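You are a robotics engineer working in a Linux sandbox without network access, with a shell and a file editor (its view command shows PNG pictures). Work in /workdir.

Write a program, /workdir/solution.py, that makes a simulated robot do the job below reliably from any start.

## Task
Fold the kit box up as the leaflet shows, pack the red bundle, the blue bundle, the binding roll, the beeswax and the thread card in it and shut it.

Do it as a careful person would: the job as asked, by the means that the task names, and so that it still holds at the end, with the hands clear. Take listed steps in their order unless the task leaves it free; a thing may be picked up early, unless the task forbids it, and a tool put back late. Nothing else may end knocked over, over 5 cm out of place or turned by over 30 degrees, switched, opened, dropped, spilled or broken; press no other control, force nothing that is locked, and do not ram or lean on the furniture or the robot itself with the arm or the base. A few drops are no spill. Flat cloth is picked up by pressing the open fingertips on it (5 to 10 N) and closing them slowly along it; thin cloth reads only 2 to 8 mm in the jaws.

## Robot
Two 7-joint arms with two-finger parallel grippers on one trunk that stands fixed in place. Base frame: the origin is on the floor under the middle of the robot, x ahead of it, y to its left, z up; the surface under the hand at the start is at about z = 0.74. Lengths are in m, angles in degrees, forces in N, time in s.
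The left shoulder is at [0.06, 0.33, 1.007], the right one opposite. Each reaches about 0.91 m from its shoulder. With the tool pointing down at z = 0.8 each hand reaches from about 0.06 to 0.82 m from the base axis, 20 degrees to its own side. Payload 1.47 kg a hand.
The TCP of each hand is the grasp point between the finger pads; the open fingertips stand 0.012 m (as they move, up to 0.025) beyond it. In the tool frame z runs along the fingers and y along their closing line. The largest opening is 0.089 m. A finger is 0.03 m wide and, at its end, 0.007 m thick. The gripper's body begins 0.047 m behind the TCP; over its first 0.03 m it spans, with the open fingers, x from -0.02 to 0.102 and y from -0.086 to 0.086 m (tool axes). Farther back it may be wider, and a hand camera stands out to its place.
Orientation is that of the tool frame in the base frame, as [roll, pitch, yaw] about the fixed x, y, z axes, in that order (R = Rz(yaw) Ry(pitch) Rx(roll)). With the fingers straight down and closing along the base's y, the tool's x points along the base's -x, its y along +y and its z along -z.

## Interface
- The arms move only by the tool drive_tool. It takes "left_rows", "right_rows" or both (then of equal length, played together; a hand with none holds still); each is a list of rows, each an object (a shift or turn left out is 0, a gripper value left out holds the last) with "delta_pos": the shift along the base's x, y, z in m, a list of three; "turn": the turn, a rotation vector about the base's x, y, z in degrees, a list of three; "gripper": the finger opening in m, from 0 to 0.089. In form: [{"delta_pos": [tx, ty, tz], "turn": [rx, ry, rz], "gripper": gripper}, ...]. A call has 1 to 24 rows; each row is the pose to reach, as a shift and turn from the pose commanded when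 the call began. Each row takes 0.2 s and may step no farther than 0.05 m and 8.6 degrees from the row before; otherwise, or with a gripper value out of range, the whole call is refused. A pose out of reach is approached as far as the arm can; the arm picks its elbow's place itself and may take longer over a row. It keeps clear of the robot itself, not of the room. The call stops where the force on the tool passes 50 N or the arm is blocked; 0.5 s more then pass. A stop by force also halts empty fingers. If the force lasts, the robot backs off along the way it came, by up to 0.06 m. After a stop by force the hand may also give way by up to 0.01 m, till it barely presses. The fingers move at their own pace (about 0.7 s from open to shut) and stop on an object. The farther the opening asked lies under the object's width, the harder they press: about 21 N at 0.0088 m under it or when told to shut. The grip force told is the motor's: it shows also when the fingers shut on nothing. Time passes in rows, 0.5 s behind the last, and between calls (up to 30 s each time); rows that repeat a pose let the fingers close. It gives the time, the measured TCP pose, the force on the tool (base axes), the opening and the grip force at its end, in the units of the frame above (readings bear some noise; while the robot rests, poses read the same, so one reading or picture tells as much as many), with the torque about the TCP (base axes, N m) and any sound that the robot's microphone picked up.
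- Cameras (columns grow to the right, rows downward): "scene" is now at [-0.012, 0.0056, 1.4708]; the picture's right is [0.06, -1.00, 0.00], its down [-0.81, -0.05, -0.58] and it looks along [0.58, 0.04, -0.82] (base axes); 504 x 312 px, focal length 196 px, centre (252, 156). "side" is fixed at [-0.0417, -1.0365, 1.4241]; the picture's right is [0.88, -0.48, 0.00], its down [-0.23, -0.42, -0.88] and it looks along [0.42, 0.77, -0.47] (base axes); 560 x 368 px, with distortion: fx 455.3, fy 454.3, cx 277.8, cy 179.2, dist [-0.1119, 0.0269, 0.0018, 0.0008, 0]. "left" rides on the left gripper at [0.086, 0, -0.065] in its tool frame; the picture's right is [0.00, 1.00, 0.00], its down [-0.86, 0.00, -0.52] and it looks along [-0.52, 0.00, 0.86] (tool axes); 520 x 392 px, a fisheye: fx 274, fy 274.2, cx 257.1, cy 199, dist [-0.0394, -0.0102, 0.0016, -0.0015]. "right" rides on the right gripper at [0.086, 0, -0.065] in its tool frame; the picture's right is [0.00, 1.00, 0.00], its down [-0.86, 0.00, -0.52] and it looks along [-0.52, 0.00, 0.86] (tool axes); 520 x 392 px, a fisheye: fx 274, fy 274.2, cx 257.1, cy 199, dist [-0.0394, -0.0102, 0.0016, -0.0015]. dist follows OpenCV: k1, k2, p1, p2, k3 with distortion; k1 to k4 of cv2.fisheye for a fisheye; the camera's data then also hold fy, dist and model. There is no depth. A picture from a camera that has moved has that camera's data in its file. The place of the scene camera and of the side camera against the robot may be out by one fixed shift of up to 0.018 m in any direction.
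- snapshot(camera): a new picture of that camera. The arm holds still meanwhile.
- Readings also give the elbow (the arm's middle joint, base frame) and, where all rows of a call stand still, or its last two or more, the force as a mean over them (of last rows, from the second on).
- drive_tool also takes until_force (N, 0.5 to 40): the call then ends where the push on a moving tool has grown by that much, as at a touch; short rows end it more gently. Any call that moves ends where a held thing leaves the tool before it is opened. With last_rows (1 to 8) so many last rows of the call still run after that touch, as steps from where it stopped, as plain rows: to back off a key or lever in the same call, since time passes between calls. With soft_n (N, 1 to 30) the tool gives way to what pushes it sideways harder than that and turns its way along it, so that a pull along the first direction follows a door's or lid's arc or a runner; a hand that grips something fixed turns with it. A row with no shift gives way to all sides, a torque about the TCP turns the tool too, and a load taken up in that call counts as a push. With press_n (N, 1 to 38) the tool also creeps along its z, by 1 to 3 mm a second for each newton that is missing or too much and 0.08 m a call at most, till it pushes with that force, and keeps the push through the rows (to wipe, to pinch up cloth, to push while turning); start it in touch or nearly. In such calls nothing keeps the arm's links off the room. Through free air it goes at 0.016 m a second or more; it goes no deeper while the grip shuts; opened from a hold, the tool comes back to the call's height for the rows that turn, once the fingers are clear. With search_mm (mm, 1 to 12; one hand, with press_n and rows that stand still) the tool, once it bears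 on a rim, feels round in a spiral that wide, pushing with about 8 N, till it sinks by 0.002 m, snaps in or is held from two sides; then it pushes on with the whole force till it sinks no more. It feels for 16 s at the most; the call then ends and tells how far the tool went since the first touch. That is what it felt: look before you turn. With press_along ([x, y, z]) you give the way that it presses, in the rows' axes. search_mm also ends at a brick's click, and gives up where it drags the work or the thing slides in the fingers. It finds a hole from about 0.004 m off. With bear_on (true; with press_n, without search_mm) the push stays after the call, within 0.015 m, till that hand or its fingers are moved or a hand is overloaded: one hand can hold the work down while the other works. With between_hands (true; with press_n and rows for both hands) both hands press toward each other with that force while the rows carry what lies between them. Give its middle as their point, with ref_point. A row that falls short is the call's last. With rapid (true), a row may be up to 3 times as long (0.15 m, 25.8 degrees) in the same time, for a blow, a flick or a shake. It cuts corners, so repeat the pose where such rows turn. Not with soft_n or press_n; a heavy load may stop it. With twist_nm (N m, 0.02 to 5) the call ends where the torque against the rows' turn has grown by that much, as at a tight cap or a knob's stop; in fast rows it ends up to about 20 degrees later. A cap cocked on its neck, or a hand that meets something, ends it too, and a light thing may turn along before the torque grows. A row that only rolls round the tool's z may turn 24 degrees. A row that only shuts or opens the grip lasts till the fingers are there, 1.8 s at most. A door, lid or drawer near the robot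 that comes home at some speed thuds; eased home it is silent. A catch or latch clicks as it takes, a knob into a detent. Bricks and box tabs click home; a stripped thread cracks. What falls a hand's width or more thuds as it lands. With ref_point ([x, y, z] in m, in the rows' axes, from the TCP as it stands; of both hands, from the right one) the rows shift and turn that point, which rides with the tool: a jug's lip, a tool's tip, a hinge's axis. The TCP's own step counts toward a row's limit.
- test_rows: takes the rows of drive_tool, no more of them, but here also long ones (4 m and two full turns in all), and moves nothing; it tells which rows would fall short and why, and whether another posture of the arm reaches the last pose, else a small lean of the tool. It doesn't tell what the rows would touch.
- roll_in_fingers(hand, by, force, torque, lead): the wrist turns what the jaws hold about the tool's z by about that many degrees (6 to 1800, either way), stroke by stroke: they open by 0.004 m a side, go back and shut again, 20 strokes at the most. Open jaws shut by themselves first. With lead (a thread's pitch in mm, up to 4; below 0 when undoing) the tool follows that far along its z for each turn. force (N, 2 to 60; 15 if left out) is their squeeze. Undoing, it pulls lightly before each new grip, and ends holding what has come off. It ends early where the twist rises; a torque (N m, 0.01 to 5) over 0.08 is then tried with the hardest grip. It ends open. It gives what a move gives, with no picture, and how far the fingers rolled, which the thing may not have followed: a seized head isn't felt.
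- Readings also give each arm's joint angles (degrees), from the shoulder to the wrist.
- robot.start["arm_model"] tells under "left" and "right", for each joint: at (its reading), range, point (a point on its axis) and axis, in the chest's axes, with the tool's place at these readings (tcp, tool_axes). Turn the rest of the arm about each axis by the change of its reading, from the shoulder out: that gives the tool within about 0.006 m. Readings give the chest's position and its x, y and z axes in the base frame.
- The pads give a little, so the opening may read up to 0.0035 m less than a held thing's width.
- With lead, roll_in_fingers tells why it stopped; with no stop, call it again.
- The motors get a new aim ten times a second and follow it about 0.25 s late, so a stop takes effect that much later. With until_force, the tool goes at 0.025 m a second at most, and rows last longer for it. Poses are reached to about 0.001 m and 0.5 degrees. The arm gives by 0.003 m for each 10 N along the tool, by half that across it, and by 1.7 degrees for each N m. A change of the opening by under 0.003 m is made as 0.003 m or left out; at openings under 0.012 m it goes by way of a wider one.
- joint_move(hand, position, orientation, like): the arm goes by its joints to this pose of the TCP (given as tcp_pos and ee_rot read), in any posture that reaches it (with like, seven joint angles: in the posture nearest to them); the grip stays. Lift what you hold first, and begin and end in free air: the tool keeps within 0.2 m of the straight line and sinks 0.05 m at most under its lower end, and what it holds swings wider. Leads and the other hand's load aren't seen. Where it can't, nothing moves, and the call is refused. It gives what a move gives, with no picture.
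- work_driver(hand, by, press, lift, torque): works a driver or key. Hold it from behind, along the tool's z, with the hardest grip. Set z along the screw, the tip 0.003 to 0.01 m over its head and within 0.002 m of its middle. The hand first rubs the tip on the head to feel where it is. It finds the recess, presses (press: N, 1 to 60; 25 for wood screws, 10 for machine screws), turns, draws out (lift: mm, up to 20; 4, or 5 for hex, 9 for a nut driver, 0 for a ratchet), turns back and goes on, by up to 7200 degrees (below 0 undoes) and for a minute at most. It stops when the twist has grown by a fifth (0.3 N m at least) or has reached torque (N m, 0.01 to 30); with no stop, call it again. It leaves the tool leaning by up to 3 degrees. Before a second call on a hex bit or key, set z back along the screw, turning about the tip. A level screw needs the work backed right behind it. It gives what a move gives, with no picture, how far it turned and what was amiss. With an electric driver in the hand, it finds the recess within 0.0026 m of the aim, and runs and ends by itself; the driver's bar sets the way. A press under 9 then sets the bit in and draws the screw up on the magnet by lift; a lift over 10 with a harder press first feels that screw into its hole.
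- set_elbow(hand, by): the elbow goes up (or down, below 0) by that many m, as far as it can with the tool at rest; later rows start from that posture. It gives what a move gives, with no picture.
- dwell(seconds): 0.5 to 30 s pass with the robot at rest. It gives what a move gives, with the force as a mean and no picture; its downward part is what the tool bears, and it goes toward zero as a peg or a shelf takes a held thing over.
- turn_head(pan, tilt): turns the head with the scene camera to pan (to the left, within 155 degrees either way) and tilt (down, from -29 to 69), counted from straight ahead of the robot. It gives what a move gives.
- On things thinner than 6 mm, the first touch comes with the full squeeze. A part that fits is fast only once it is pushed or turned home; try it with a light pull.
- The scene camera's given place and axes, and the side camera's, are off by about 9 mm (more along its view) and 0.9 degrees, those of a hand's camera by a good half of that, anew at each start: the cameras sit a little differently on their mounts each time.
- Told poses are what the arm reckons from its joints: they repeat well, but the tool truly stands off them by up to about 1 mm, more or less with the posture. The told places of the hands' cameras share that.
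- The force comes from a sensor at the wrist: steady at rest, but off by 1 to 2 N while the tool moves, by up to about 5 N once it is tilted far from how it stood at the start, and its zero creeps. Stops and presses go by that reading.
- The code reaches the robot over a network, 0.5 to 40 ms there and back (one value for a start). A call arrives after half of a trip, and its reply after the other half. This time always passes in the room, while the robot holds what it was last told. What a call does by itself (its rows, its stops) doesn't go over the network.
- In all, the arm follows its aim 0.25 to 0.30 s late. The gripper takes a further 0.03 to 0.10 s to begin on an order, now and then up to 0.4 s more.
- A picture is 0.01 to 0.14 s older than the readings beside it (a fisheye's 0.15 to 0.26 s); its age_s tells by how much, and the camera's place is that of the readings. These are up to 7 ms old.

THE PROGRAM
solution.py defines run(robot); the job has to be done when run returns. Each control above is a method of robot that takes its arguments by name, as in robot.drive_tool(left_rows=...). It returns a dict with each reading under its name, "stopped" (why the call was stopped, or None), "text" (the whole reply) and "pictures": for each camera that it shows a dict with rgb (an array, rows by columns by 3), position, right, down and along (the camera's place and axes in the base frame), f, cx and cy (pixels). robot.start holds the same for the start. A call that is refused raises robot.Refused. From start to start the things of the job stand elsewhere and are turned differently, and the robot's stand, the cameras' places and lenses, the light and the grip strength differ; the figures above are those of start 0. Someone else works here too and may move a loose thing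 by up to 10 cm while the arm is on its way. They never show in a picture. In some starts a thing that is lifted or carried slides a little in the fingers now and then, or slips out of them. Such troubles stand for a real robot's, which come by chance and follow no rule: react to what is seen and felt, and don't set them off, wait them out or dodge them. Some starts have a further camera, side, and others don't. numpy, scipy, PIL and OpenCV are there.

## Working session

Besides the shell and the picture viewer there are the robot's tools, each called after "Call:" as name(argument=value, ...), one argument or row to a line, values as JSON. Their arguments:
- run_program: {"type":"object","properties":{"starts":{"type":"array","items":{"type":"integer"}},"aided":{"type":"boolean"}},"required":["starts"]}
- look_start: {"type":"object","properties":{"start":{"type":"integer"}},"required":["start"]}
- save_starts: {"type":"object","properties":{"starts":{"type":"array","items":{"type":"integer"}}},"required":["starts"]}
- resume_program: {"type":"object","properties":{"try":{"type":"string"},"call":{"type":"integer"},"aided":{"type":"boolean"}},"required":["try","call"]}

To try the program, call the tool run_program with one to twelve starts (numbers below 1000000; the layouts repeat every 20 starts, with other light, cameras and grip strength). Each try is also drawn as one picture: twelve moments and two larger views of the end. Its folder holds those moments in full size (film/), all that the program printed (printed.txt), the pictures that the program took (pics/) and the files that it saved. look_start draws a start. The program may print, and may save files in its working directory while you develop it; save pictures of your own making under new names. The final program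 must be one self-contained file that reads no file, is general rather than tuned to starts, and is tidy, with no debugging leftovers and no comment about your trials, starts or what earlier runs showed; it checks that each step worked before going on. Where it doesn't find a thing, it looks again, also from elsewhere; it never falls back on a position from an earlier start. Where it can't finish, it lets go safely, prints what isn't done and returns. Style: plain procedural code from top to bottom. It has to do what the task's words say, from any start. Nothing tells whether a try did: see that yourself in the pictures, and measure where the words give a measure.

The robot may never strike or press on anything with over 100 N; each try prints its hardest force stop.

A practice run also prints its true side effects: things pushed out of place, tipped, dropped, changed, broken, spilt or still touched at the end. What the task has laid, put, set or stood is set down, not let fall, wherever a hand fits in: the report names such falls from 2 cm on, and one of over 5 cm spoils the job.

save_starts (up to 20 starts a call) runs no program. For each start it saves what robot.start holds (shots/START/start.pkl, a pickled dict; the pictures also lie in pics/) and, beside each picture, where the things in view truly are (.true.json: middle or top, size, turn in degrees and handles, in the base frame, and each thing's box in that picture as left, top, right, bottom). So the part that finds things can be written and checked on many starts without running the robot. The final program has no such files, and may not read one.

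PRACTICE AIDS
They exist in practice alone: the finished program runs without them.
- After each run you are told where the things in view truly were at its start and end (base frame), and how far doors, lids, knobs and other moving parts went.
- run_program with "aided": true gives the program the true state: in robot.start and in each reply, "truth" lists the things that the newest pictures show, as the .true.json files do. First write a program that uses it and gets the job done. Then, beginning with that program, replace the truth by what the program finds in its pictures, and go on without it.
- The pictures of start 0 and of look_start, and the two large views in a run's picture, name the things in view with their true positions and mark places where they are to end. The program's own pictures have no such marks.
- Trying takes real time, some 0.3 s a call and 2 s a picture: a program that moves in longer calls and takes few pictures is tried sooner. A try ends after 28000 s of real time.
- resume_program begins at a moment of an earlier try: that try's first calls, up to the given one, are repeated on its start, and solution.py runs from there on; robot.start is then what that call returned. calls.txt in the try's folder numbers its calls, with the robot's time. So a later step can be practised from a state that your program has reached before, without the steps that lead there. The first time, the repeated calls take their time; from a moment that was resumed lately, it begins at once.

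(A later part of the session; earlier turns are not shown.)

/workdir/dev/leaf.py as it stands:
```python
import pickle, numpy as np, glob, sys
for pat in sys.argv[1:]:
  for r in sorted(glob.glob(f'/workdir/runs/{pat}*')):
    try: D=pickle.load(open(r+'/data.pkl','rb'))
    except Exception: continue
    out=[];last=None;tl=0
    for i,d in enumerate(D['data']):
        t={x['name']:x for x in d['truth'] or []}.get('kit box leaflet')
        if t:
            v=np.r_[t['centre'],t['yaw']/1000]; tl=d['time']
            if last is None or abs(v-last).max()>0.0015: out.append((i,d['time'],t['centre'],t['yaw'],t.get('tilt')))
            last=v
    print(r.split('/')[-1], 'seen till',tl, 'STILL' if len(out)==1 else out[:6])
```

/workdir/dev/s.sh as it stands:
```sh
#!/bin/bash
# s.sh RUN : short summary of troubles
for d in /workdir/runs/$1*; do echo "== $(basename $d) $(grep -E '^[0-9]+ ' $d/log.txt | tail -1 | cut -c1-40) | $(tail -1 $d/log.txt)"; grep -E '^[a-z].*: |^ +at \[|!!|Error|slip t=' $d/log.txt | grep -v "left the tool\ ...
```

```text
truly, at the start (base frame, m): kit box middle [0.427, 0.108, 0.741], turned -178.0 degrees; red bundle middle [0.385, 0.39, 0.749], turned 114.0 degrees; kit box inside top [0.428, 0.107, 0.743], turned -178.0 degrees; blue bundle middle [0.536, 0.391, 0.749], turned -58.0 degrees; binding roll middle [0.49, -0.332, 0.75], turned 164.0 degrees; beeswax middle [0.638, -0.173, 0.749], turned -67.0 degrees; thread card middle [0.71, -0.169, 0.748], turned -169.0 degrees; kit box left front ear middle [0.539, 0.235, 0.741], turned to -0.0 degrees (shut 90.0, open 0.0); kit box front wall middle [0.423, 0.229, 0.741], turned to -0.0 degrees (shut 90.0, open 0.0); kit box wall top middle [0.422, 0.257, 0.741], turned to -0.0 degrees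 (shut 90.0, open 0.0); kit box inner wall middle [0.422, 0.283, 0.741], turned to 0.0 degrees (shut 90.0, open 0.0); kit box left side middle [0.543, 0.112, 0.741], turned to 0.0 degrees (shut 90.0, open 0.0); kit box lid middle [0.436, -0.128, 0.741], turned to 0.0 degrees (shut 90.0, open 0.0); kit box left lid wing middle [0.541, -0.127, 0.741], turned to 0.0 degrees (shut 90.0, open 0.0); kit box back wall middle [0.432, -0.012, 0.741], turned to -0.0 degrees (shut 90.0, open 0.0); kit box right front ear middle [0.308, 0.227, 0.741], turned to -0.0 degrees (shut 90.0, open 0.0)
truly, at the end (base frame, m): kit box middle [0.477, 0.074, 0.741], turned -178.0 degrees; red bundle middle [0.524, 0.035, 0.752], turned 92.0 degrees; kit box inside top [0.477, 0.073, 0.743], turned -178.0 degrees; blue bundle middle [0.446, 0.066, 0.752], turned 2.0 degrees; binding roll middle [0.44, 0.011, 0.753], turned -109.0 degrees; beeswax middle [0.519, 0.122, 0.752], turned -58.0 degrees; thread card middle [0.437, 0.128, 0.751], turned 1.0 degrees; kit box lid middle [0.478, 0.067, 0.789], turned to 92.8 degrees (shut 90.0, open 0.0); kit box wall top middle [0.474, 0.168, 0.79], turned to 87.7 degrees (shut 90.0, open 0.0); kit box left lid wing middle [0.565, 0.074, 0.77], turned to 87.7 degrees (shut 90.0, open 0.0); kit box left side middle [0.569, 0.078, 0.766], turned to 89.2 degrees (shut 90.0, open 0.0); kit box lid flap middle [0.474, 0.16, 0.769], turned to 86.8 degrees (shut 90.0, open 0.0); kit box left front ear middle [0.536, 0.17, 0.766], turned to 89.6 degrees (shut 90.0, open 0.0); kit box left back ear middle [0.546, -0.017, 0.766], turned to 89.4 degrees (shut 90.0, open 0.0); kit box inner wall middle [0.474, 0.164, 0.766], turned to 91.4 degrees (shut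 90.0, open 0.0); kit box front wall middle [0.474, 0.171, 0.766], turned to 89.4 degrees (shut 90.0, open 0.0)
truly, parts that move: kit box left front ear turns from 90 (shut) to 0 (open) degrees: -0 at the start, -14 to 152.7 on the way, 89.6 at the end; kit box front wall turns from 90 (shut) to 0 (open) degrees: -0 at the start, -0 to 90.6 on the way, 89.4 at the end; kit box wall top turns from 90 (shut) to 0 (open) degrees: -0 at the start, -0 to 88.9 on the way, 87.7 at the end; kit box inner wall turns from 90 (shut) to 0 (open) degrees: 0 at the start, 0 to 124.9 on the way, 91.4 at the end; kit box left side turns from 90 (shut) to 0 (open) degrees: 0 at the start, 0 to 141.2 on the way, 89.2 at the end; kit box lid turns from 90 (shut) to 0 (open) degrees: 0 at the start, -3 to 92.8 on the way, 92.8 at the end; kit box left lid wing turns from 90 (shut) to 0 (open) degrees: 0 at the start, 0 to 145 on the way, 87.7 at the end; kit box back wall turns from 90 (shut) to 0 (open) degrees: -0 at the start, -0.7 to 90.5 on the way, 87.4 at the end

start 212: the program ran to its end; ended at 1323 s after 883 calls; force stops 0; side effects: none; picture: runs/066_start212/film.png
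truly, at the start (base frame, m): kit box middle [0.525, 0.019, 0.741], turned 20.0 degrees; red bundle middle [0.428, 0.453, 0.749], turned -141.0 degrees; kit box inside top [0.524, 0.02, 0.743], turned 20.0 degrees; blue bundle middle [0.678, 0.504, 0.749], turned -109.0 degrees; binding roll middle [0.712, -0.183, 0.75], turned 115.0 degrees; beeswax middle [0.573, -0.255, 0.749], turned 169.0 degrees; thread card middle [0.37, -0.237, 0.748], turned 124.0 degrees; kit box left front ear middle [0.458, -0.136, 0.741], turned to -0.0 degrees (shut 90.0, open 0.0); kit box inner wall middle [0.584, -0.146, 0.741], turned to 0.0 degrees (shut 90.0, open 0.0); kit box wall top middle [0.575, -0.121, 0.741], turned to -0.0 degrees (shut 90.0, open 0.0); kit box front wall middle [0.566, -0.095, 0.741], turned to -0.0 degrees (shut 90.0, open 0.0); kit box right lid wing middle [0.543, 0.28, 0.741], turned to 0.0 degrees (shut 90.0, open 0.0); kit box left side middle [0.416, -0.021, 0.741], turned to 0.0 degrees (shut 90.0, open 0.0); kit box lid flap middle [0.407, 0.345, 0.741], turned to 0.0 degrees (shut 90.0, open 0.0); kit box lid middle [0.444, 0.241, 0.741], turned to 0.0 degrees (shut 90.0, open 0.0); kit box right front ear middle [0.675, -0.057, 0.741], turned to -0.0 degrees (shut 90.0, open 0.0)
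truly, at the end (base frame, m): kit box middle [0.495, -0.093, 0.741], turned -1.0 degrees; red bundle middle [0.541, -0.049, 0.752], turned 89.0 degrees; kit box inside top [0.495, -0.091, 0.743], turned -1.0 degrees; blue bundle middle [0.463, -0.084, 0.752], turned 179.0 degrees; binding roll middle [0.457, -0.028, 0.753], turned -174.0 degrees; beeswax middle [0.539, -0.14, 0.752], turned 119.0 degrees; thread card middle [0.456, -0.148, 0.751], turned 180.0 degrees; kit box lid middle [0.495, -0.086, 0.787], turned to 94.1 degrees (shut 90.0, open 0.0); kit box wall top middle [0.494, -0.186, 0.79], turned to 86.8 degrees (shut 90.0, open 0.0); kit box right lid wing middle [0.583, -0.09, 0.768], turned to 87.8 degrees (shut 90.0, open 0.0); kit box right side middle [0.587, -0.094, 0.766], turned to 89.5 degrees (shut 90.0, open 0.0); kit box right back ear middle [0.561, 0.0, 0.766], turned to 89.5 degrees (shut 90.0, open 0.0); kit box right front ear middle [0.556, -0.187, 0.766], turned to 89.6 degrees (shut 90.0, open 0.0); kit box inner wall middle [0.494, -0.182, 0.766], turned to 92.3 degrees (shut 90.0, open 0.0); kit box lid flap middle [0.494, -0.178, 0.765], turned to 85.6 degrees (shut 90.0, open 0.0); kit box back wall middle [0.497, 0.005, 0.766], turned to 87.5 degrees (shut 90.0, open 0.0)
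truly, parts that move: kit box left front ear turns from 90 (shut) to 0 (open) degrees: -0 at the start, -22.6 to 153.5 on the way, 89.6 at the end; kit box inner wall turns from 90 (shut) to 0 (open) degrees: 0 at the start, 0 to 124.5 on the way, 92.3 at the end; kit box wall top turns from 90 (shut) to 0 (open) degrees: -0 at the start, -0.1 to 88.7 on the way, 86.8 at the end; kit box front wall turns from 90 (shut) to 0 (open) degrees: -0 at the start, -0 to 90.6 on the way, 89.4 at the end; kit box right lid wing turns from 90 (shut) to 0 (open) degrees: 0 at the start, 0 to 148.5 on the way, 87.8 at the end; kit box left side turns from 90 (shut) to 0 (open) degrees: 0 at the start, 0 to 144.2 on the way, 89.5 at the end; kit box lid flap turns from 90 (shut) to 0 (open) degrees: 0 at the start, 0 to 116.9 on the way, 85.6 at the end; kit box lid turns from 90 (shut) to 0 (open) degrees: 0 at the start, -3.3 to 94.1 on the way, 94.1 at the end

start 216: the program ran to its end; ended at 1164 s after 781 calls; force stops 1, the hardest at 50 N; side effects: none; picture: runs/066_start216/film.png
truly, at the start (base frame, m): kit box middle [0.35, 0.05, 0.741], turned -174.0 degrees; red bundle middle [0.464, 0.353, 0.749], turned 133.0 degrees; kit box inside top [0.35, 0.048, 0.743], turned -174.0 degrees; blue bundle middle [0.674, 0.315, 0.749], turned -120.0 degrees; binding roll middle [0.287, -0.365, 0.75], turned -51.0 degrees; beeswax middle [0.527, -0.44, 0.749], turned -117.0 degrees; thread card middle [0.403, -0.452, 0.748], turned 108.0 degrees; kit box left side middle [0.465, 0.061, 0.741], turned to 0.0 degrees (shut 90.0, open 0.0); kit box lid middle [0.373, -0.185, 0.741], turned to 0.0 degrees (shut 90.0, open 0.0); kit box left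 lid wing middle [0.479, -0.178, 0.741], turned to 0.0 degrees (shut 90.0, open 0.0); kit box left front ear middle [0.453, 0.183, 0.741], turned to -0.0 degrees (shut 90.0, open 0.0); kit box lid flap middle [0.384, -0.296, 0.741], turned to 0.0 degrees (shut 90.0, open 0.0); kit box front wall middle [0.338, 0.17, 0.741], turned to -0.0 degrees (shut 90.0, open 0.0); kit box back wall middle [0.362, -0.07, 0.741], turned to -0.0 degrees (shut 90.0, open 0.0); kit box wall top middle [0.336, 0.197, 0.741], turned to -0.0 degrees (shut 90.0, open 0.0); kit box left back ear middle [0.477, -0.059, 0.741], turned to 0.0 degrees (shut 90.0, open 0.0)
truly, at the end (base frame, m): kit box middle [0.413, 0.08, 0.741], turned -180.0 degrees; red bundle middle [0.458, 0.035, 0.752], turned 90.0 degrees; kit box inside top [0.413, 0.078, 0.743], turned -180.0 degrees; blue bundle middle [0.385, 0.072, 0.752], turned -179.0 degrees; binding roll middle [0.374, 0.018, 0.753], turned 39.0 degrees; beeswax middle [0.459, 0.125, 0.752], turned -120.0 degrees; thread card middle [0.374, 0.132, 0.751], turned 180.0 degrees; kit box lid middle [0.413, 0.073, 0.789], turned to 92.6 degrees (shut 90.0, open 0.0); kit box left lid wing middle [0.5, 0.077, 0.771], turned to 87.7 degrees (shut 90.0, open 0.0); kit box left side middle [0.504, 0.081, 0.766], turned to 89.2 degrees (shut 90.0, open 0.0); kit box wall top middle [0.412, 0.173, 0.79], turned to 87.1 degrees (shut 90.0, open 0.0); kit box left back ear middle [0.478, -0.013, 0.766], turned to 89.5 degrees (shut 90.0, open 0.0); kit box lid flap middle [0.412, 0.165, 0.77], turned to 87.0 degrees (shut 90.0, open 0.0); kit box left front ear middle [0.474, 0.174, 0.766], turned to 89.6 degrees (shut 90.0, open 0.0); kit box inner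 wall middle [0.412, 0.17, 0.766], turned to 92.0 degrees (shut 90.0, open 0.0); kit box back wall middle [0.413, -0.018, 0.766], turned to 87.4 degrees (shut 90.0, open 0.0)
truly, parts that move: kit box left side turns from 90 (shut) to 0 (open) degrees: 0 at the start, 0 to 140.3 on the way, 89.2 at the end; kit box lid turns from 90 (shut) to 0 (open) degrees: 0 at the start, -3.2 to 92.6 on the way, 92.6 at the end; kit box left lid wing turns from 90 (shut) to 0 (open) degrees: 0 at the start, 0 to 146.7 on the way, 87.7 at the end; kit box left front ear turns from 90 (shut) to 0 (open) degrees: -0 at the start, -12.1 to 154.1 on the way, 89.6 at the end; kit box lid flap turns from 90 (shut) to 0 (open) degrees: 0 at the start, 0 to 123.8 on the way, 87 at the end; kit box front wall turns from 90 (shut) to 0 (open) degrees: -0 at the start, -0 to 91.9 on the way, 89.4 at the end; kit box back wall turns from 90 (shut) to 0 (open) degrees: -0 at the start, -0.1 to 90.5 on the way, 87.4 at the end; kit box wall top turns from 90 (shut) to 0 (open) degrees: -0 at the start, -0.1 to 88.5 on the way, 87.1 at the end

start 200: the program ran to its end; ended at 1306 s after 859 calls; force stops 0; side effects: none; picture: runs/066_start200/film.png
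truly, at the start (base frame, m): kit box middle [0.439, 0.138, 0.741], turned 154.0 degrees; red bundle middle [0.43, 0.472, 0.749], turned 112.0 degrees; kit box inside top [0.439, 0.137, 0.743], turned 154.0 degrees; blue bundle middle [0.671, 0.326, 0.749], turned -91.0 degrees; binding roll middle [0.53, -0.173, 0.75], turned -59.0 degrees; beeswax middle [0.395, -0.43, 0.749], turned 23.0 degrees; thread card middle [0.744, -0.265, 0.748], turned -120.0 degrees; kit box left lid wing middle [0.43, -0.124, 0.741], turned to 0.0 degrees (shut 90.0, open 0.0); kit box right side middle [0.335, 0.188, 0.741], turned to 0.0 degrees (shut 90.0, open 0.0); kit box front wall middle [0.492, 0.247, 0.741], turned to -0.0 degrees (shut 90.0, open 0.0); kit box right front ear middle [0.389, 0.299, 0.741], turned to -0.0 degrees (shut 90.0, open 0.0); kit box wall top middle [0.504, 0.271, 0.741], turned to -0.0 degrees (shut 90.0, open 0.0); kit box left back ear middle [0.491, -0.02, 0.741], turned to 0.0 degrees (shut 90.0, open 0.0); kit box lid middle [0.337, -0.075, 0.741], turned to 0.0 degrees (shut 90.0, open 0.0); kit box inner wall middle [0.516, 0.296, 0.741], turned to 0.0 degrees (shut 90.0, open 0.0); kit box back wall middle [0.387, 0.029, 0.741], turned to -0.0 degrees (shut 90.0, open 0.0)
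truly, at the end (base frame, m): kit box middle [0.476, 0.082, 0.741], turned -179.0 degrees; red bundle middle [0.521, 0.042, 0.752], turned 90.0 degrees; kit box inside top [0.477, 0.08, 0.743], turned -179.0 degrees; blue bundle middle [0.447, 0.075, 0.752], turned 2.0 degrees; binding roll middle [0.437, 0.019, 0.753], turned 13.0 degrees; beeswax middle [0.518, 0.13, 0.752], turned 61.0 degrees; thread card middle [0.436, 0.133, 0.751], turned 4.0 degrees; kit box lid middle [0.477, 0.075, 0.79], turned to 92.6 degrees (shut 90.0, open 0.0); kit box wall top middle [0.474, 0.176, 0.79], turned to 86.8 degrees (shut 90.0, open 0.0); kit box left lid wing middle [0.564, 0.08, 0.771], turned to 87.7 degrees (shut 90.0, open 0.0); kit box left side middle [0.568, 0.084, 0.766], turned to 89.2 degrees (shut 90.0, open 0.0); kit box lid flap middle [0.474, 0.167, 0.77], turned to 87.0 degrees (shut 90.0, open 0.0); kit box left back ear middle [0.544, -0.01, 0.766], turned to 89.4 degrees (shut 90.0, open 0.0); kit box left front ear middle [0.537, 0.177, 0.766], turned to 89.6 degrees (shut 90.0, open 0.0); kit box inner wall middle [0.474, 0.172, 0.766], turned to 92.3 degrees (shut 90.0, open 0.0); kit box back wall middle [0.479, -0.016, 0.766], turned to 87.3 degrees (shut 90.0, open 0.0)
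truly, parts that move: kit box left lid wing turns from 90 (shut) to 0 (open) degrees: 0 at the start, 0 to 145.6 on the way, 87.7 at the end; kit box right side turns from 90 (shut) to 0 (open) degrees: 0 at the start, 0 to 140.6 on the way, 89.2 at the end; kit box front wall turns from 90 (shut) to 0 (open) degrees: -0 at the start, -0 to 91.4 on the way, 89.4 at the end; kit box right front ear turns from 90 (shut) to 0 (open) degrees: -0 at the start, -12.6 to 154.9 on the way, 89.6 at the end; kit box wall top turns from 90 (shut) to 0 (open) degrees: -0 at the start, -0.1 to 88.4 on the way, 86.8 at the end; kit box left back ear turns from 90 (shut) to 0 (open) degrees: 0 at the start, -17.9 to 151.2 on the way, 89.4 at the end; kit box lid turns from 90 (shut) to 0 (open) degrees: 0 at the start, -2.8 to 92.6 on the way, 92.6 at the end; kit box inner wall turns from 90 (shut) to 0 (open) degrees: 0 at the start, 0 to 124.5 on the way, 92.3 at the end

start 214: the program ran to its end; ended at 1076 s after 693 calls; force stops 0; side effects: none; picture: runs/066_start214/film.png
truly, at the start (base frame, m): kit box middle [0.542, -0.059, 0.741], turned 167.0 degrees; red bundle middle [0.524, 0.254, 0.749], turned -155.0 degrees; kit box inside top [0.542, -0.061, 0.743], turned 167.0 degrees; blue bundle middle [0.716, 0.24, 0.749], turned 158.0 degrees; binding roll middle [0.537, -0.489, 0.75], turned 179.0 degrees; beeswax middle [0.688, -0.312, 0.749], turned 17.0 degrees; thread card middle [0.771, -0.339, 0.748], turned -76.0 degrees; kit box right front ear middle [0.456, 0.086, 0.741], turned to -0.0 degrees (shut 90.0, open 0.0); kit box wall top middle [0.575, 0.085, 0.741], turned to -0.0 degrees (shut 90.0, open 0.0); kit box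 front wall middle [0.569, 0.059, 0.741], turned to -0.0 degrees (shut 90.0, open 0.0); kit box inner wall middle [0.581, 0.112, 0.741], turned to 0.0 degrees (shut 90.0, open 0.0); kit box lid middle [0.49, -0.29, 0.741], turned to 0.0 degrees (shut 90.0, open 0.0); kit box back wall middle [0.515, -0.177, 0.741], turned to -0.0 degrees (shut 90.0, open 0.0); kit box right lid wing middle [0.386, -0.269, 0.741], turned to 0.0 degrees (shut 90.0, open 0.0); kit box right back ear middle [0.403, -0.151, 0.741], turned to 0.0 degrees (shut 90.0, open 0.0); kit box right side middle [0.429, -0.034, 0.741], turned to 0.0 degrees (shut 90.0, open 0.0)
truly, at the end (base frame, m): kit box middle [0.496, 0.087, 0.741], turned -177.0 degrees; red bundle middle [0.542, 0.049, 0.752], turned 93.0 degrees; kit box inside top [0.496, 0.086, 0.743], turned -177.0 degrees; blue bundle middle [0.464, 0.079, 0.752], turned -177.0 degrees; binding roll middle [0.458, 0.023, 0.753], turned -73.0 degrees; beeswax middle [0.537, 0.135, 0.752], turned 63.0 degrees; thread card middle [0.455, 0.135, 0.751], turned 2.0 degrees; kit box lid middle [0.496, 0.08, 0.789], turned to 92.7 degrees (shut 90.0, open 0.0); kit box wall top middle [0.491, 0.181, 0.79], turned to 87.6 degrees (shut 90.0, open 0.0); kit box left lid wing middle [0.583, 0.088, 0.771], turned to 87.7 degrees (shut 90.0, open 0.0); kit box left side middle [0.587, 0.092, 0.766], turned to 89.2 degrees (shut 90.0, open 0.0); kit box lid flap middle [0.491, 0.173, 0.77], turned to 86.9 degrees (shut 90.0, open 0.0); kit box left back ear middle [0.565, -0.003, 0.766], turned to 89.4 degrees (shut 90.0, open 0.0); kit box left front ear middle [0.553, 0.184, 0.766], turned to 89.6 degrees (shut 90.0, open 0.0); kit box inner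 wall middle [0.491, 0.177, 0.766], turned to 91.6 degrees (shut 90.0, open 0.0); kit box back wall middle [0.501, -0.01, 0.766], turned to 87.3 degrees (shut 90.0, open 0.0)
truly, parts that move: kit box right front ear turns from 90 (shut) to 0 (open) degrees: -0 at the start, -13.6 to 154.4 on the way, 89.6 at the end; kit box wall top turns from 90 (shut) to 0 (open) degrees: -0 at the start, -0.1 to 89.3 on the way, 87.6 at the end; kit box front wall turns from 90 (shut) to 0 (open) degrees: -0 at the start, -0 to 90.6 on the way, 89.4 at the end; kit box inner wall turns from 90 (shut) to 0 (open) degrees: 0 at the start, 0 to 124.7 on the way, 91.6 at the end; kit box lid turns from 90 (shut) to 0 (open) degrees: 0 at the start, -0.9 to 92.7 on the way, 92.7 at the end; kit box back wall turns from 90 (shut) to 0 (open) degrees: -0 at the start, -1 to 90.5 on the way, 87.3 at the end; kit box right lid wing turns from 90 (shut) to 0 (open) degrees: 0 at the start, 0 to 150.6 on the way, 88.7 at the end; kit box right back ear turns from 90 (shut) to 0 (open) degrees: 0 at the start, -13.6 to 152.7 on the way, 89.4 at the end

start 201: the program ran to its end; ended at 1065 s after 710 calls; force stops 0; side effects: none; picture: runs/066_start201/film.png
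truly, at the start (base frame, m): kit box middle [0.568, -0.009, 0.741], turned 38.0 degrees; red bundle middle [0.637, 0.429, 0.749], turned -144.0 degrees; kit box inside top [0.567, -0.007, 0.743], turned 38.0 degrees; blue bundle middle [0.444, 0.388, 0.749], turned -17.0 degrees; binding roll middle [0.603, -0.293, 0.75], turned 92.0 degrees; beeswax middle [0.696, -0.241, 0.749], turned 93.0 degrees; thread card middle [0.552, -0.428, 0.748], turned -101.0 degrees; kit box lid middle [0.422, 0.177, 0.741], turned to 0.0 degrees (shut 90.0, open 0.0); kit box back wall middle [0.494, 0.086, 0.741], turned to -0.0 degrees (shut 90.0, open 0.0); kit box left front ear middle [0.553, -0.176, 0.741], turned to -0.0 degrees (shut 90.0, open 0.0); kit box left lid wing middle [0.337, 0.114, 0.741], turned to 0.0 degrees (shut 90.0, open 0.0); kit box right lid wing middle [0.504, 0.245, 0.741], turned to 0.0 degrees (shut 90.0, open 0.0); kit box lid flap middle [0.354, 0.265, 0.741], turned to 0.0 degrees (shut 90.0, open 0.0); kit box left back ear middle [0.403, 0.015, 0.741], turned to 0.0 degrees (shut 90.0, open 0.0); kit box right back ear middle [0.585, 0.157, 0.741], turned to 0.0 degrees (shut 90.0, open 0.0); kit box inner wall middle [0.676, -0.147, 0.741], turned to 0.0 degrees (shut 90.0, open 0.0)
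truly, at the end (base frame, m): kit box middle [0.496, -0.082, 0.741], turned -2.0 degrees; red bundle middle [0.541, -0.043, 0.752], turned 88.0 degrees; kit box inside top [0.496, -0.08, 0.743], turned -2.0 degrees; blue bundle middle [0.464, -0.074, 0.752], turned -2.0 degrees; binding roll middle [0.457, -0.015, 0.753], turned 176.0 degrees; beeswax middle [0.538, -0.129, 0.752], turned 58.0 degrees; thread card middle [0.452, -0.14, 0.754], turned -3.0 degrees; kit box lid middle [0.496, -0.075, 0.79], turned to 92.2 degrees (shut 90.0, open 0.0); kit box right lid wing middle [0.583, -0.081, 0.771], turned to 88.2 degrees (shut 90.0, open 0.0); kit box wall top middle [0.492, -0.176, 0.79], turned to 87.2 degrees (shut 90.0, open 0.0); kit box right side middle [0.587, -0.085, 0.766], turned to 89.1 degrees (shut 90.0, open 0.0); kit box lid flap middle [0.493, -0.167, 0.771], turned to 87.3 degrees (shut 90.0, open 0.0); kit box right back ear middle [0.564, 0.009, 0.766], turned to 89.4 degrees (shut 90.0, open 0.0); kit box right front ear middle [0.555, -0.178, 0.766], turned to 89.6 degrees (shut 90.0, open 0.0); kit box inner wall middle [0.493, -0.172, 0.766], turned to 91.9 degrees (shut 90.0, open 0.0); kit box back wall middle [0.499, 0.016, 0.766], turned to 87.3 degrees (shut 90.0, open 0.0)
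truly, parts that move: kit box lid turns from 90 (shut) to 0 (open) degrees: 0 at the start, -3.3 to 92.2 on the way, 92.2 at the end; kit box back wall turns from 90 (shut) to 0 (open) degrees: -0 at the start, -0.7 to 90.5 on the way, 87.3 at the end; kit box left front ear turns from 90 (shut) to 0 (open) degrees: -0 at the start, -20 to 154.9 on the way, 89.6 at the end; kit box left lid wing turns from 90 (shut) to 0 (open) degrees: 0 at the start, 0 to 148.6 on the way, 88 at the end; kit box right lid wing turns from 90 (shut) to 0 (open) degrees: 0 at the start, 0 to 149.6 on the way, 88.2 at the end; kit box lid flap turns from 90 (shut) to 0 (open) degrees: 0 at the start, 0 to 119.5 on the way, 87.3 at the end; kit box left back ear turns from 90 (shut) to 0 (open) degrees: 0 at the start, -19.9 to 153.2 on the way, 89.4 at the end; kit box right back ear turns from 90 (shut) to 0 (open) degrees: 0 at the start, -11.8 to 152.6 on the way, 89.4 at the end
```

```bash
cd /workdir && dev/s.sh 066 150; python3 dev/leaf.py 066
```

```text
== 066_start200 16 shutting the lid t=1180.5 real=2223 | end 1305.8 real=2483
the far side: the finger slipped off the far side
 at [<lambda>:1585, fold_side:1206, fold_up:1195, pry_up:1162] 155.4
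the near side: the finger slipped off the near side
 at [<lambda>:1586, fold_side:1206, fold_up:1195, pry_up:1162] 336.2
packing the beeswax: the fingers did not get hold of the beeswax
 at [<lambda>:1594, pack:1499, put_in_box:1472, pick_up:914] 1042.9
== 066_start201 16 shutting the lid t=948.9 real=1867 | end 1065.2 real=2117
== 066_start202 16 shutting the lid t=896.5 real=1823 | end 1015.8 real=2089
== 066_start205 16 shutting the lid t=956.5 real=1844 | end 1566.1 real=2908
shutting the lid: the lid does not stay shut
 at [shut_lid:1445] 1075.9
 !! 1118.6 stopped in row 10 (left hand): the force on the tool passed its limit at 57 N (the readings are from []
shutting the lid: the lid does not stay shut
 at [shut_lid:1445] 1144.6
 !! 1186.4 stopped in row 10 (left hand): the force on the tool passed its limit at 56 N (the readings are from []
shutting the lid: the lid does not stay shut
 at [shut_lid:1445] 1214.3
 !! 1257.2 stopped in row 10 (left hand): the force on the tool passed its limit at 55 N (the readings are from []
shutting the lid: the lid does not stay shut
 at [shut_lid:1445] 1283.6
 !! 1326.7 stopped in row 10 (left hand): the force on the tool passed its limit at 56 N (the readings are from []
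shutting the lid: the lid does not stay shut
 at [shut_lid:1445] 1354.7
 !! 1397.9 stopped in row 10 (left hand): the force on the tool passed its limit at 53 N (the readings are from []
shutting the lid: the lid does not stay shut
 at [shut_lid:1445] 1424.2
 !! 1468.7 stopped in row 10 (left hand): the force on the tool passed its limit at 54 N (the readings are from []
shutting the lid: the lid does not stay shut
 at [shut_lid:1445] 1496.6
 !! 1540.2 stopped in row 10 (left hand): the force on the tool passed its limit at 56 N (the readings are from []
shutting the lid: the lid does not stay shut
 at [shut_lid:1445] 1566.1
== 066_start208 16 shutting the lid t=994.0 real=1917 | end 1117.5 real=2180
== 066_start209 16 shutting the lid t=986.4 real=1911 | end 1104.8 real=2165
packing the blue bundle: the fingers did not get hold of the blue bundle
 at [<lambda>:1594, pack:1499, put_in_box:1472, pick_up:914] 800.5
== 066_start212 16 shutting the lid t=1204.3 real=2220 | end 1323.1 real=2469
the far side: the fingers did not get hold of the beeswax
 at [clear_work_room:959, pick_up:914] 78.3
 slip t=973.2 r [-38.6 50.7 70. ] F [-0.2 -0.2 -0. ] 0.0336 
packing the thread card: the thread card slipped out of the fingers
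 at [<lambda>:1594, pack:1499, put_in_box:1481, travel:745, move:203, follow:180, play:157] 973.2
== 066_start214 16 shutting the lid t=954.8 real=1875 | end 1075.9 real=2138
== 066_start216 16 shutting the lid t=967.3 real=1907 | end 1163.9 real=2310
 !! 107.2 stopped in row 3 (right hand): the force on the tool passed its limit at 50 N (the readings are from []
the far side: the finger slipped off the far side
 at [<lambda>:1585, fold_side:1206, fold_up:1195, pry_up:1162] 109.3
 !! LEAFLET 541.4 [0.679, -0.078, 0.873] [0.684, -0.079, 0.873]
shutting the lid: the lid does not stay shut
 at [shut_lid:1445] 1091.2
== 066_start217 16 shutting the lid t=1012.1 real=2011 | end 1211.4 real=2428
shutting the lid: the lid does not stay shut
 at [shut_lid:1445] 1136.5
== 066_start218 16 shutting the lid t=970.7 real=1961 | end 1092.2 real=2224
== 066_start219 16 shutting the lid t=914.8 real=1827 | end 1033.1 real=2095
066_start200 seen till 1106.3 STILL
066_start201 seen till 769.6 STILL
066_start202 seen till 771.7 STILL
066_start205 seen till 860.4 STILL
066_start208 seen till 832.2 STILL
066_start209 seen till 917.1 STILL
066_start212 seen till 582.2 STILL
066_start214 seen till 914.9 STILL
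066_start216 seen till 1108.1 [(0, 4.9, [0.679, -0.078, 0.873], -91.0, 0), (64, 541.4, [0.684, -0.079, 0.873], -92.0, 0)]
066_start217 seen till 0 []
066_start218 seen till 897.5 STILL
066_start219 seen till 113.0 STILL
```

```bash
cd /workdir && for s in 205 216 217 219; do echo "=== $s"; sed -n '/^16 shutting/,$p' runs/066_start$s/log.txt | grep -v "spot#" | sed -E "s/ +/ /g; s/'//g" | cut -c1-190 | head -$([ $s = 219 ] && echo 22 || echo 24); done
```

```text
=== 205
16 shutting the lid t=956.5 real=1844
 fit#90 244/3 0.75px at [0.542 0.079] 1.4 err [ 1.3 -0.6] -0.6 
 grip t=972.3 r [ 0. -328. 14.8] F [-1.9 -2.5 1.8] 0.0032 
 raise t=988.0 r [ -1.7 -86.8 243.2] F [ 1.3 -0.6 2.7] 0.0032 
 true {flap: 31.0, back wall: 82.8} 
 lowered t=991.0 r [ -0.8 -221.2 202.5] F [-2.9 -1.9 2.6] 0.0032 
 true {flap: 67.3, lid: 4.0} 
 fit#94 888/1 0.50px at [0.544 0.078] 1.5 err [ 1.8 -0.1] -0.5 bw=30(32) l=2(-1) f=48(59) fw=87(85) nw=88(88) {flap: 58.9, lid: -1.0, back wall: 31.8}
 fit#96 383/0 0.51px at [0.543 0.077] 1.7 err [ 1. -0.8] -0.3 
 pinned t=1020.2 l [ 1.6 94.1 50.9] F [-3.7 2.5 11.6] 0.0 
 shut t=1030.8 r [ -0.6 -84.5 72.1] F [-0.3 -0.9 1.9] 0.0704 
 true {lid: 44.0, back wall: 90.5, far back ear: 90.0} 
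 shut 160 t=1034.7 r [ -0.1 -64.8 53.8] F [ 0.5 -1.3 2.1] 0.0704 
 true {lid: 64.8} BOX [-1. 7.]
 tuck t=1041.0 l [-1.3 79.6 82.1] F [-0.5 5.2 1.9] 0.0 
 t=1041.0 r [ 0.1 -66.9 53.1] F [-0.1 -4. 0.1] 0.0708 
 true {flap: 119.4, lid: 73.8, back wall: 85.0} 
 down t=1043.6 l [-1.3 86.3 52.5] F [-0.2 2.8 3.6] 0.0 
 t=1043.6 r [ 0.3 -65.6 48.9] F [ 0.3 -2.8 1.4] 0.0704 
 true {flap: 112.3, lid: 81.5, back wall: 86.2} 
 shut t=1058.3 r [ 1.1 -61.7 52.2] F [-3.8 -0.3 15.7] 0.0744 
 true {flap: 87.8, far wing: 87.4} 
 !! 1059.3 stopped in row 2 (right hand): the held thing left the tool; the commanded pose is now the measured []
 fit#100 1018/4 0.49px at [0.544 0.083] 1.5 err [1.1 3.1] -0.5 bw=81(86) l=86(82) 
=== 216
16 shutting the lid t=967.3 real=1907
 fit#101 302/10 0.50px at [0.414 0.075] -0.4 err [ 2. -0.7] -0.4 
 grip t=983.1 r [ 0.3 -328.4 14.3] F [-2.1 -2.5 3.6] 0.0032 
 raise t=999.0 r [ -1.5 -85.2 242.6] F [-3. -1. 2.4] 0.0032 
 true {flap: 32.1, back wall: 83.2} 
 lowered t=1002.1 r [ 0.1 -223.1 201.3] F [-1.1 -2.2 3.2] 0.0032 
 true {flap: 67.6, lid: 4.1} 
 fit#105 974/2 0.51px at [0.415 0.074] -0.2 err [ 1.9 -0.8] -0.2 bw=30(32) l=3(-1) f=49(60) fw=88(87) nw=90(89) {flap: 60.4, lid: -0.9, back wall: 32.3}
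 fit#107 466/1 0.77px at [0.413 0.074] 0.2 err [ 0.3 -0.9] 0.2 
 pinned t=1035.7 l [ 1.7 94.3 50.6] F [-3.5 2.6 11.5] 0.0 
 shut t=1046.4 r [ 0.4 -84.8 72.6] F [-0.4 -0.3 2. ] 0.0699 
 true {lid: 44.8, far back ear: 90.0, back wall: 90.5, front wall: 90.5} 
 shut 160 t=1050.4 r [ 0.3 -64.7 54.5] F [-0.1 -0.1 2. ] 0.0704 
 true {lid: 65.1, wall top: 87.1, front wall: 89.4} BOX [-0. 7.]
 tuck t=1057.0 l [-1.1 78. 83.5] F [0.1 4.8 1.6] 0.0 
 t=1057.0 r [ 0.7 -67.2 53.5] F [-0.6 -4.4 0.4] 0.0708 
 true {flap: 123.8, lid: 73.3, back wall: 85.0} BOX [-0. 4.]
 down t=1059.6 l [-2. 85. 51.5] F [0.6 2.7 0.2] 0.0 
 t=1059.6 r [ 0.6 -64.9 48.9] F [-0.9 -3.1 2.7] 0.0704 
 true {flap: 117.5, lid: 81.7, back wall: 86.3} 
 shut t=1074.4 r [ 2.1 -61.2 51.4] F [-4.8 -0.7 16.8] 0.0752 
 true {flap: 87.8} BOX [-0. 4.]
 !! 1075.5 stopped in row 2 (right hand): the held thing left the tool; the commanded pose is now the measured []
 fit#111 1003/5 0.54px at [0.415 0.079] 0.2 err [2.1 0.7] -0.8 bw=83(86) l=85(82) 
=== 217
16 shutting the lid t=1012.1 real=2011
 fit#92 352/8 0.51px at [0.487 0.077] 2.7 err [ 1.1 -0.9] -0.3 
 grip t=1028.3 r [ 0.6 -328.8 15.4] F [ 1.3 -2. 2.6] 0.0032 
 raise t=1044.2 r [ 0.1 -86.5 243.3] F [ 3.2 -0.8 3. ] 0.0032 
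 true {back wall: 82.6, flap: 32.7} 
 lowered t=1047.3 r [ -0.2 -223.8 201.2] F [-0.2 -1.9 2.9] 0.0032 
 true {flap: 68.2, lid: 4.5} 
 fit#96 1014/1 0.50px at [0.487 0.076] 2.3 err [ 1.1 -0.1] -0.7 bw=29(31) l=2(-1) f=63(61) fw=87(86) nw=89(88) {back wall: 31.1, flap: 61.1, lid: -1.0}
 fit#98 581/0 0.74px at [0.487 0.076] 2.5 err [ 0.8 -0.4] -0.5 
 pinned t=1079.1 l [ 2. 94.4 50. ] F [-3.5 3. 10.7] 0.0 
 shut t=1089.9 r [ -0.7 -84.3 71.5] F [ 0.1 -0.7 1.8] 0.07 
 true {front wall: 90.5, back wall: 90.5, lid: 45.5} 
 shut 160 t=1094.8 r [ 0.3 -64.1 53.2] F [-0.7 -0.8 2.1] 0.0704 
 true {front wall: 89.4, lid: 65.9} BOX [1. 7.]
 tuck t=1102.1 l [-0.6 79. 82.4] F [0.5 4.8 1.5] 0.0 
 t=1102.1 r [ 0.9 -67.2 52.8] F [-0.3 -4.9 -0. ] 0.0708 
 true {back wall: 85.1, flap: 122.1, lid: 73.7} BOX [1. 3.]
 down t=1104.9 l [-1.4 85.6 51.1] F [-1. 3.2 2.1] 0.0 
 t=1104.9 r [ 0.8 -65.1 48.5] F [-0. -3. 2.2] 0.0704 
 true {back wall: 86.3, flap: 115.6, lid: 82.0} 
 shut t=1119.7 r [ 1.8 -61.5 52.1] F [-3.9 -2. 16.9] 0.0744 
 true {flap: 87.8} BOX [2. 3.]
 !! 1120.9 stopped in row 2 (right hand): the held thing left the tool; the commanded pose is now the measured []
 fit#102 1133/6 0.50px at [0.489 0.081] 2.9 err [0. 1.7] -0.1 bw=83(86) l=84(82) 
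=== 219
16 shutting the lid t=914.8 real=1827
 fit#88 273/6 0.52px at [0.544 0.081] 0.7 err [-0.7 0.4] -0.3 
 grip t=929.4 r [ 0.1 -328.7 17. ] F [ 0.2 -2.7 2. ] 0.0027 
 raise t=945.2 r [ -0.9 -87.1 244.2] F [ 4.3 -0.8 3.8] 0.003 
 true {flap: 29.3, back wall: 78.9} 
 lowered t=948.1 r [ -0.8 -223.6 202.4] F [-1.2 -3.1 3.9] 0.003 
 true {flap: 67.1, lid: 8.7} 
 fit#92 932/20 0.49px at [0.546 0.08 ] 0.1 err [0.5 0.1] 0.1 bw=28(30) l=5(2) f=37(57) fw=86(87) nw=88(88) {flap: 57.1, lid: 1.9, back wall: 29.9}
 fit#94 462/0 0.50px at [0.546 0.08 ] 0.1 err [ 0.6 -0. ] 0.1 
 pinned t=979.5 l [ 1.5 93.9 50. ] F [-3. 2.3 10.9] 0.0 
 shut t=990.2 r [ -0.1 -83.9 71.9] F [-0.7 -0.9 2.4] 0.0699 
 true {lid: 46.4, back wall: 90.5, near back ear: 90.0, far back ear: 90.0} 
 shut 160 t=994.1 r [ 0.3 -64.8 54.1] F [ 0.1 -0.4 2. ] 0.0699 
 true {lid: 65.8, wall top: 87.4} BOX [-1. 6.]
 tuck t=1000.5 l [-1. 80.4 84. ] F [-0. 6.3 2.1] 0.0 
 t=1000.5 r [ 1.1 -67.8 52.8] F [-0.5 -4.9 -0.4] 0.0707 
 true {flap: 121.3, lid: 74.6, back wall: 85.2} 
 down t=1003.1 l [-1.5 86.5 52.5] F [-1. 2.9 2.2] 0.0 
 t=1003.1 r [ 1.3 -65.9 48.2] F [-0.3 -3.4 0.8] 0.0703 
 true {flap: 115.4, lid: 82.2, back wall: 86.3} 
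 shut t=1017.8 r [ 1.1 -65.6 42. ] F [-0.4 0.2 2.5] 0.0699 
 true {flap: 86.8, lid: 92.8, back wall: 87.4} BOX [0. 4.]
```

View /workdir/runs/066_start205/film.png

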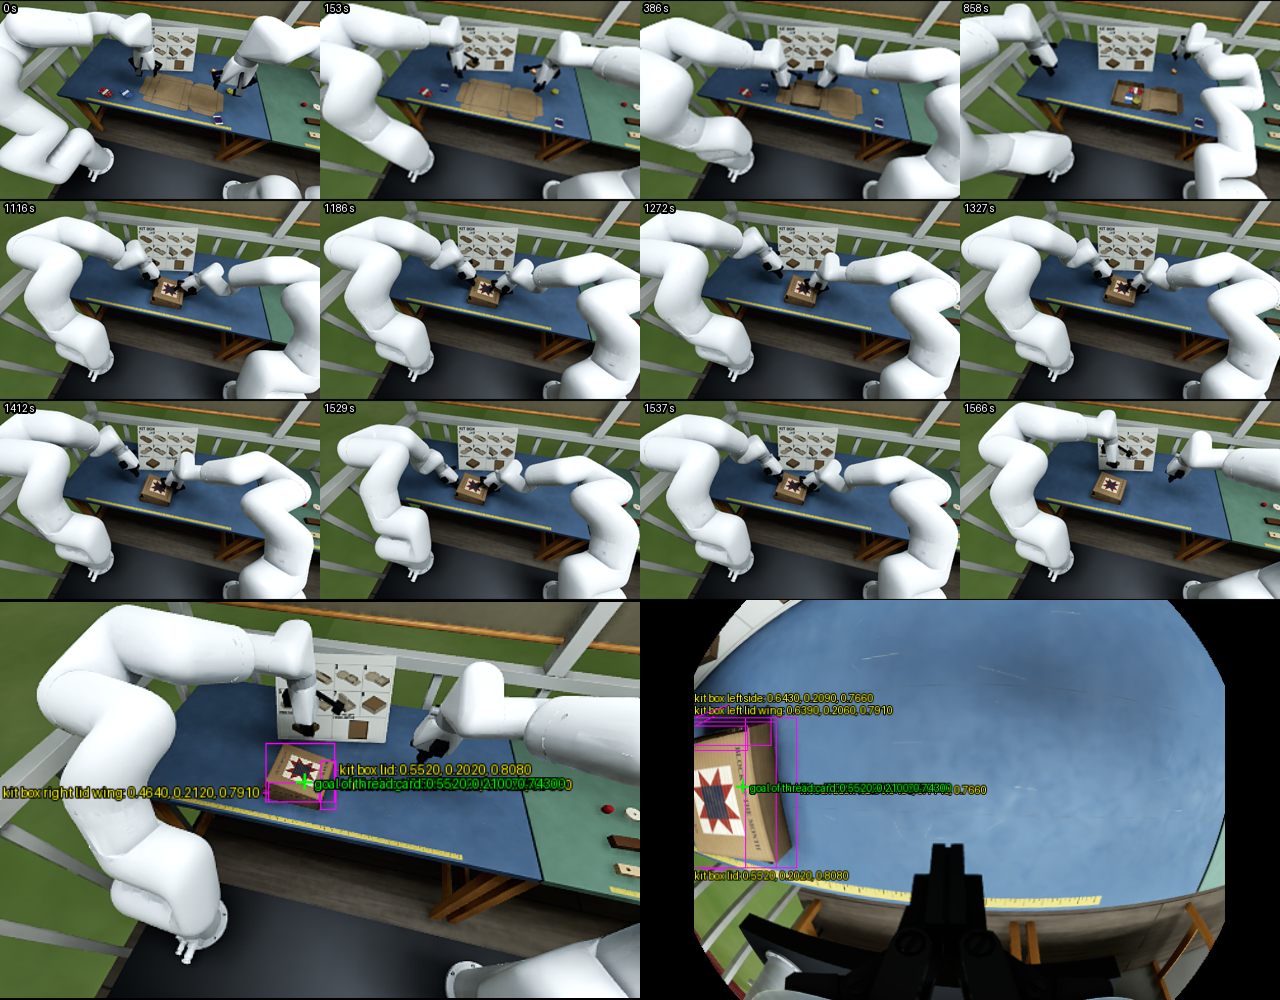

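```bash
cd /workdir && for s in 205 217; do echo "=== $s"; sed -n '/lid does not stay shut/,$p' runs/066_start$s/log.txt | grep -v "spot#" | sed -E "s/ +/ /g; s/'//g" | cut -c1-170 | head -19; done; for s in 200 201 202 208 209 212 214 218; do grep -A2 "^   down t" runs/066_start$s/log.txt | sed -E "s/ +/ /g; s/'//g" | cut -c1-70 | tr '\n' ' '; echo; done; for s in 053_start80 053_start81 053_start83; do grep -A2 "^   down t" runs/$s/log.txt | sed -E "s/ +/ /g; s/'//g" | cut -c1-70 | tr '\n' ' '; echo; done
```

```text
=== 205
shutting the lid: the lid does not stay shut
 at [shut_lid:1445] 1075.9
 fit#104 410/4 0.50px at [0.543 0.078] 1.5 err [ 0.3 -1.6] -0.5 bw=89(86) l=78(82) 
 root t=1107.7 r [ 0.6 -69. 52.3] F [ 0.3 -0.6 0.3] 0.07 
 true 
 shut 160 t=1109.6 r [ 0.7 -64.5 52.7] F [ 0. -0.5 0.4] 0.07 
 true BOX [-0. 6.]
 tuck t=1115.9 l [ 0.6 78.4 90.9] F [-0. 1. 2.8] 0.0 
 t=1115.9 r [ 0.7 -64.6 52.8] F [-0.1 -0.5 0.2] 0.07 
 true BOX [-0. 6.]
 !! 1118.6 stopped in row 10 (left hand): the force on the tool passed its limit at 57 N (the readings are from []
 down t=1118.6 l [ 1.2 77.9 88.5] F [-0.8 -1.2 3.3] 0.002 
 t=1118.6 r [ 0.7 -63.6 47.8] F [-0.1 0.5 0.4] 0.07 
 true {inner wall: 86.4, wall top: 92.7} BOX [1. 8.]
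 shut t=1133.2 r [ 1.9 -62.2 49.5] F [-2.6 1.7 11.7] 0.0721 
 true BOX [-1. 21.]
 fit#108 595/7 0.77px at [0.543 0.099] 0.3 err [1.4 0.4] -0.7 bw=84(86) l=83(82) 
shutting the lid: the lid does not stay shut
 at [shut_lid:1445] 1144.6
=== 217
shutting the lid: the lid does not stay shut
 at [shut_lid:1445] 1136.5
 fit#106 347/3 0.53px at [0.489 0.078] 2.6 err [ 0.1 -1. ] -0.4 bw=88(86) l=80(82) 
 root t=1170.2 r [ -0.3 -69.3 52.5] F [-0.1 -1. 0.4] 0.0704 
 true {flap: 74.9, lid: 72.3} 
 shut 160 t=1172.3 r [ 0.6 -64.6 53.1] F [-0.1 -0.7 1.1] 0.0704 
 true {flap: 67.6} BOX [0. 6.]
 tuck t=1178.9 l [ 1. 81. 90.3] F [0.6 6.6 1.3] 0.0 
 t=1178.9 r [ 0.8 -67.3 52.9] F [-0.5 -4.7 1. ] 0.0708 
 true {back wall: 85.0, flap: 117.5, lid: 73.4} BOX [0. 3.]
 down t=1181.6 l [ 0.6 87.6 59.3] F [0.5 4.1 0.3] 0.0 
 t=1181.6 r [ 0.7 -66.7 48.1] F [-0.4 -3.9 1.4] 0.0704 
 true {back wall: 86.3, flap: 111.0, lid: 82.2} 
 shut t=1196.4 r [ 0.5 -65.6 41.7] F [-0.6 0.4 3.1] 0.0704 
 true {back wall: 87.4, lid: 92.8, far wing: 87.7} BOX [0. 3.]
 fit#110 682/1 0.69px at [0.49 0.082] 2.7 err [0.6 0.9] -0.3 bw=85(87) l=98(93) {flap: 86.8}
end 1211.4 real=2428
 down t=1273.3 l [-1.9 87.3 52.7] F [-0.9 3.6 2.8] 0.0   t=1273.3 r [ 0.2 -65.1 48.6] F [-0.7 -3.4 1.1] 0.0704   true {flap: 113.0, lid: 82.0, back wall: 86.3}  
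 down t=1036.0 r [-0.9 87.4 52.7] F [-1.8 3.4 3.4] 0.0   t=1036.0 l [ 0.9 -65.4 48.4] F [ 0.4 -2.9 0.7] 0.0705   true {flap: 113.0, lid: 82.3, back wall: 86.3}  
 down t=985.4 l [-2.1 85.1 51.6] F [-1.5 3. 4.2] 0.0   t=985.4 r [ 0.3 -66.3 48.2] F [ 0.8 -2.6 1.4] 0.0699   true {flap: 116.3, lid: 82.6}  
 down t=1087.0 l [-1.1 87.2 53. ] F [-1.4 3.4 4.1] 0.0   t=1087.0 r [ 0.4 -66.6 47.9] F [-0.5 -2.9 0.5] 0.0705   true {flap: 110.7, lid: 82.8, back wall: 86.4}  
 down t=1075.7 l [-0.7 87.6 53. ] F [-0.4 3.1 2. ] 0.0   t=1075.7 r [ 0.3 -66.1 47.5] F [ 0.9 -2.5 -0.3] 0.0704   true {flap: 110.3, lid: 82.9, back wall: 86.4}  
 down t=1292.8 r [-0.4 89. 52.8] F [-0.5 5.6 2.8] 0.0   t=1292.8 l [ 0.3 -66.8 47. ] F [-0.3 -5.5 -0.2] 0.0713   true {flap: 109.0, lid: 84.7, back wall: 86.6}  
 down t=1042.9 l [-0.6 87.1 52.7] F [-0.5 2.6 2.9] 0.0   t=1042.9 r [ 0.9 -66.2 48.2] F [ 0.1 -3.5 -0.3] 0.0701   true {lid: 82.5, flap: 111.4, back wall: 86.3}  
 down t=1061.4 l [-0.9 87. 53. ] F [-0.6 3.2 2.4] 0.0   t=1061.4 r [ -0.3 -65.4 47.8] F [ 0.2 -2.2 0.5] 0.0705   true {flap: 111.1, lid: 82.1, back wall: 86.3}  
 down t=1417.9 l [-2.6 87.3 52.4] F [-1.9 4.2 4.5] 0.0   t=1417.9 r [ 1.4 -65.5 49.4] F [ 0.5 -2.5 4.1] 0.0723   true {flap: 95.3, lid: 83.9, back wall: 86.5}  
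 down t=1126.2 r [-2. 88.4 52.5] F [0.1 5. 3.1] 0.0   t=1126.2 l [ 1.2 -66.4 48.7] F [-0.7 -2.3 3.7] 0.0716   true {flap: 101.1, lid: 83.7, back wall: 86.5}  
 down t=1064.4 l [-2.1 89.3 52.4] F [-0.2 3.8 2.9] 0.0   t=1064.4 r [ 1.7 -66.3 49.1] F [-0.8 -3.1 4.1] 0.0715   true {lid: 83.5, far front ear: 89.6}  
```

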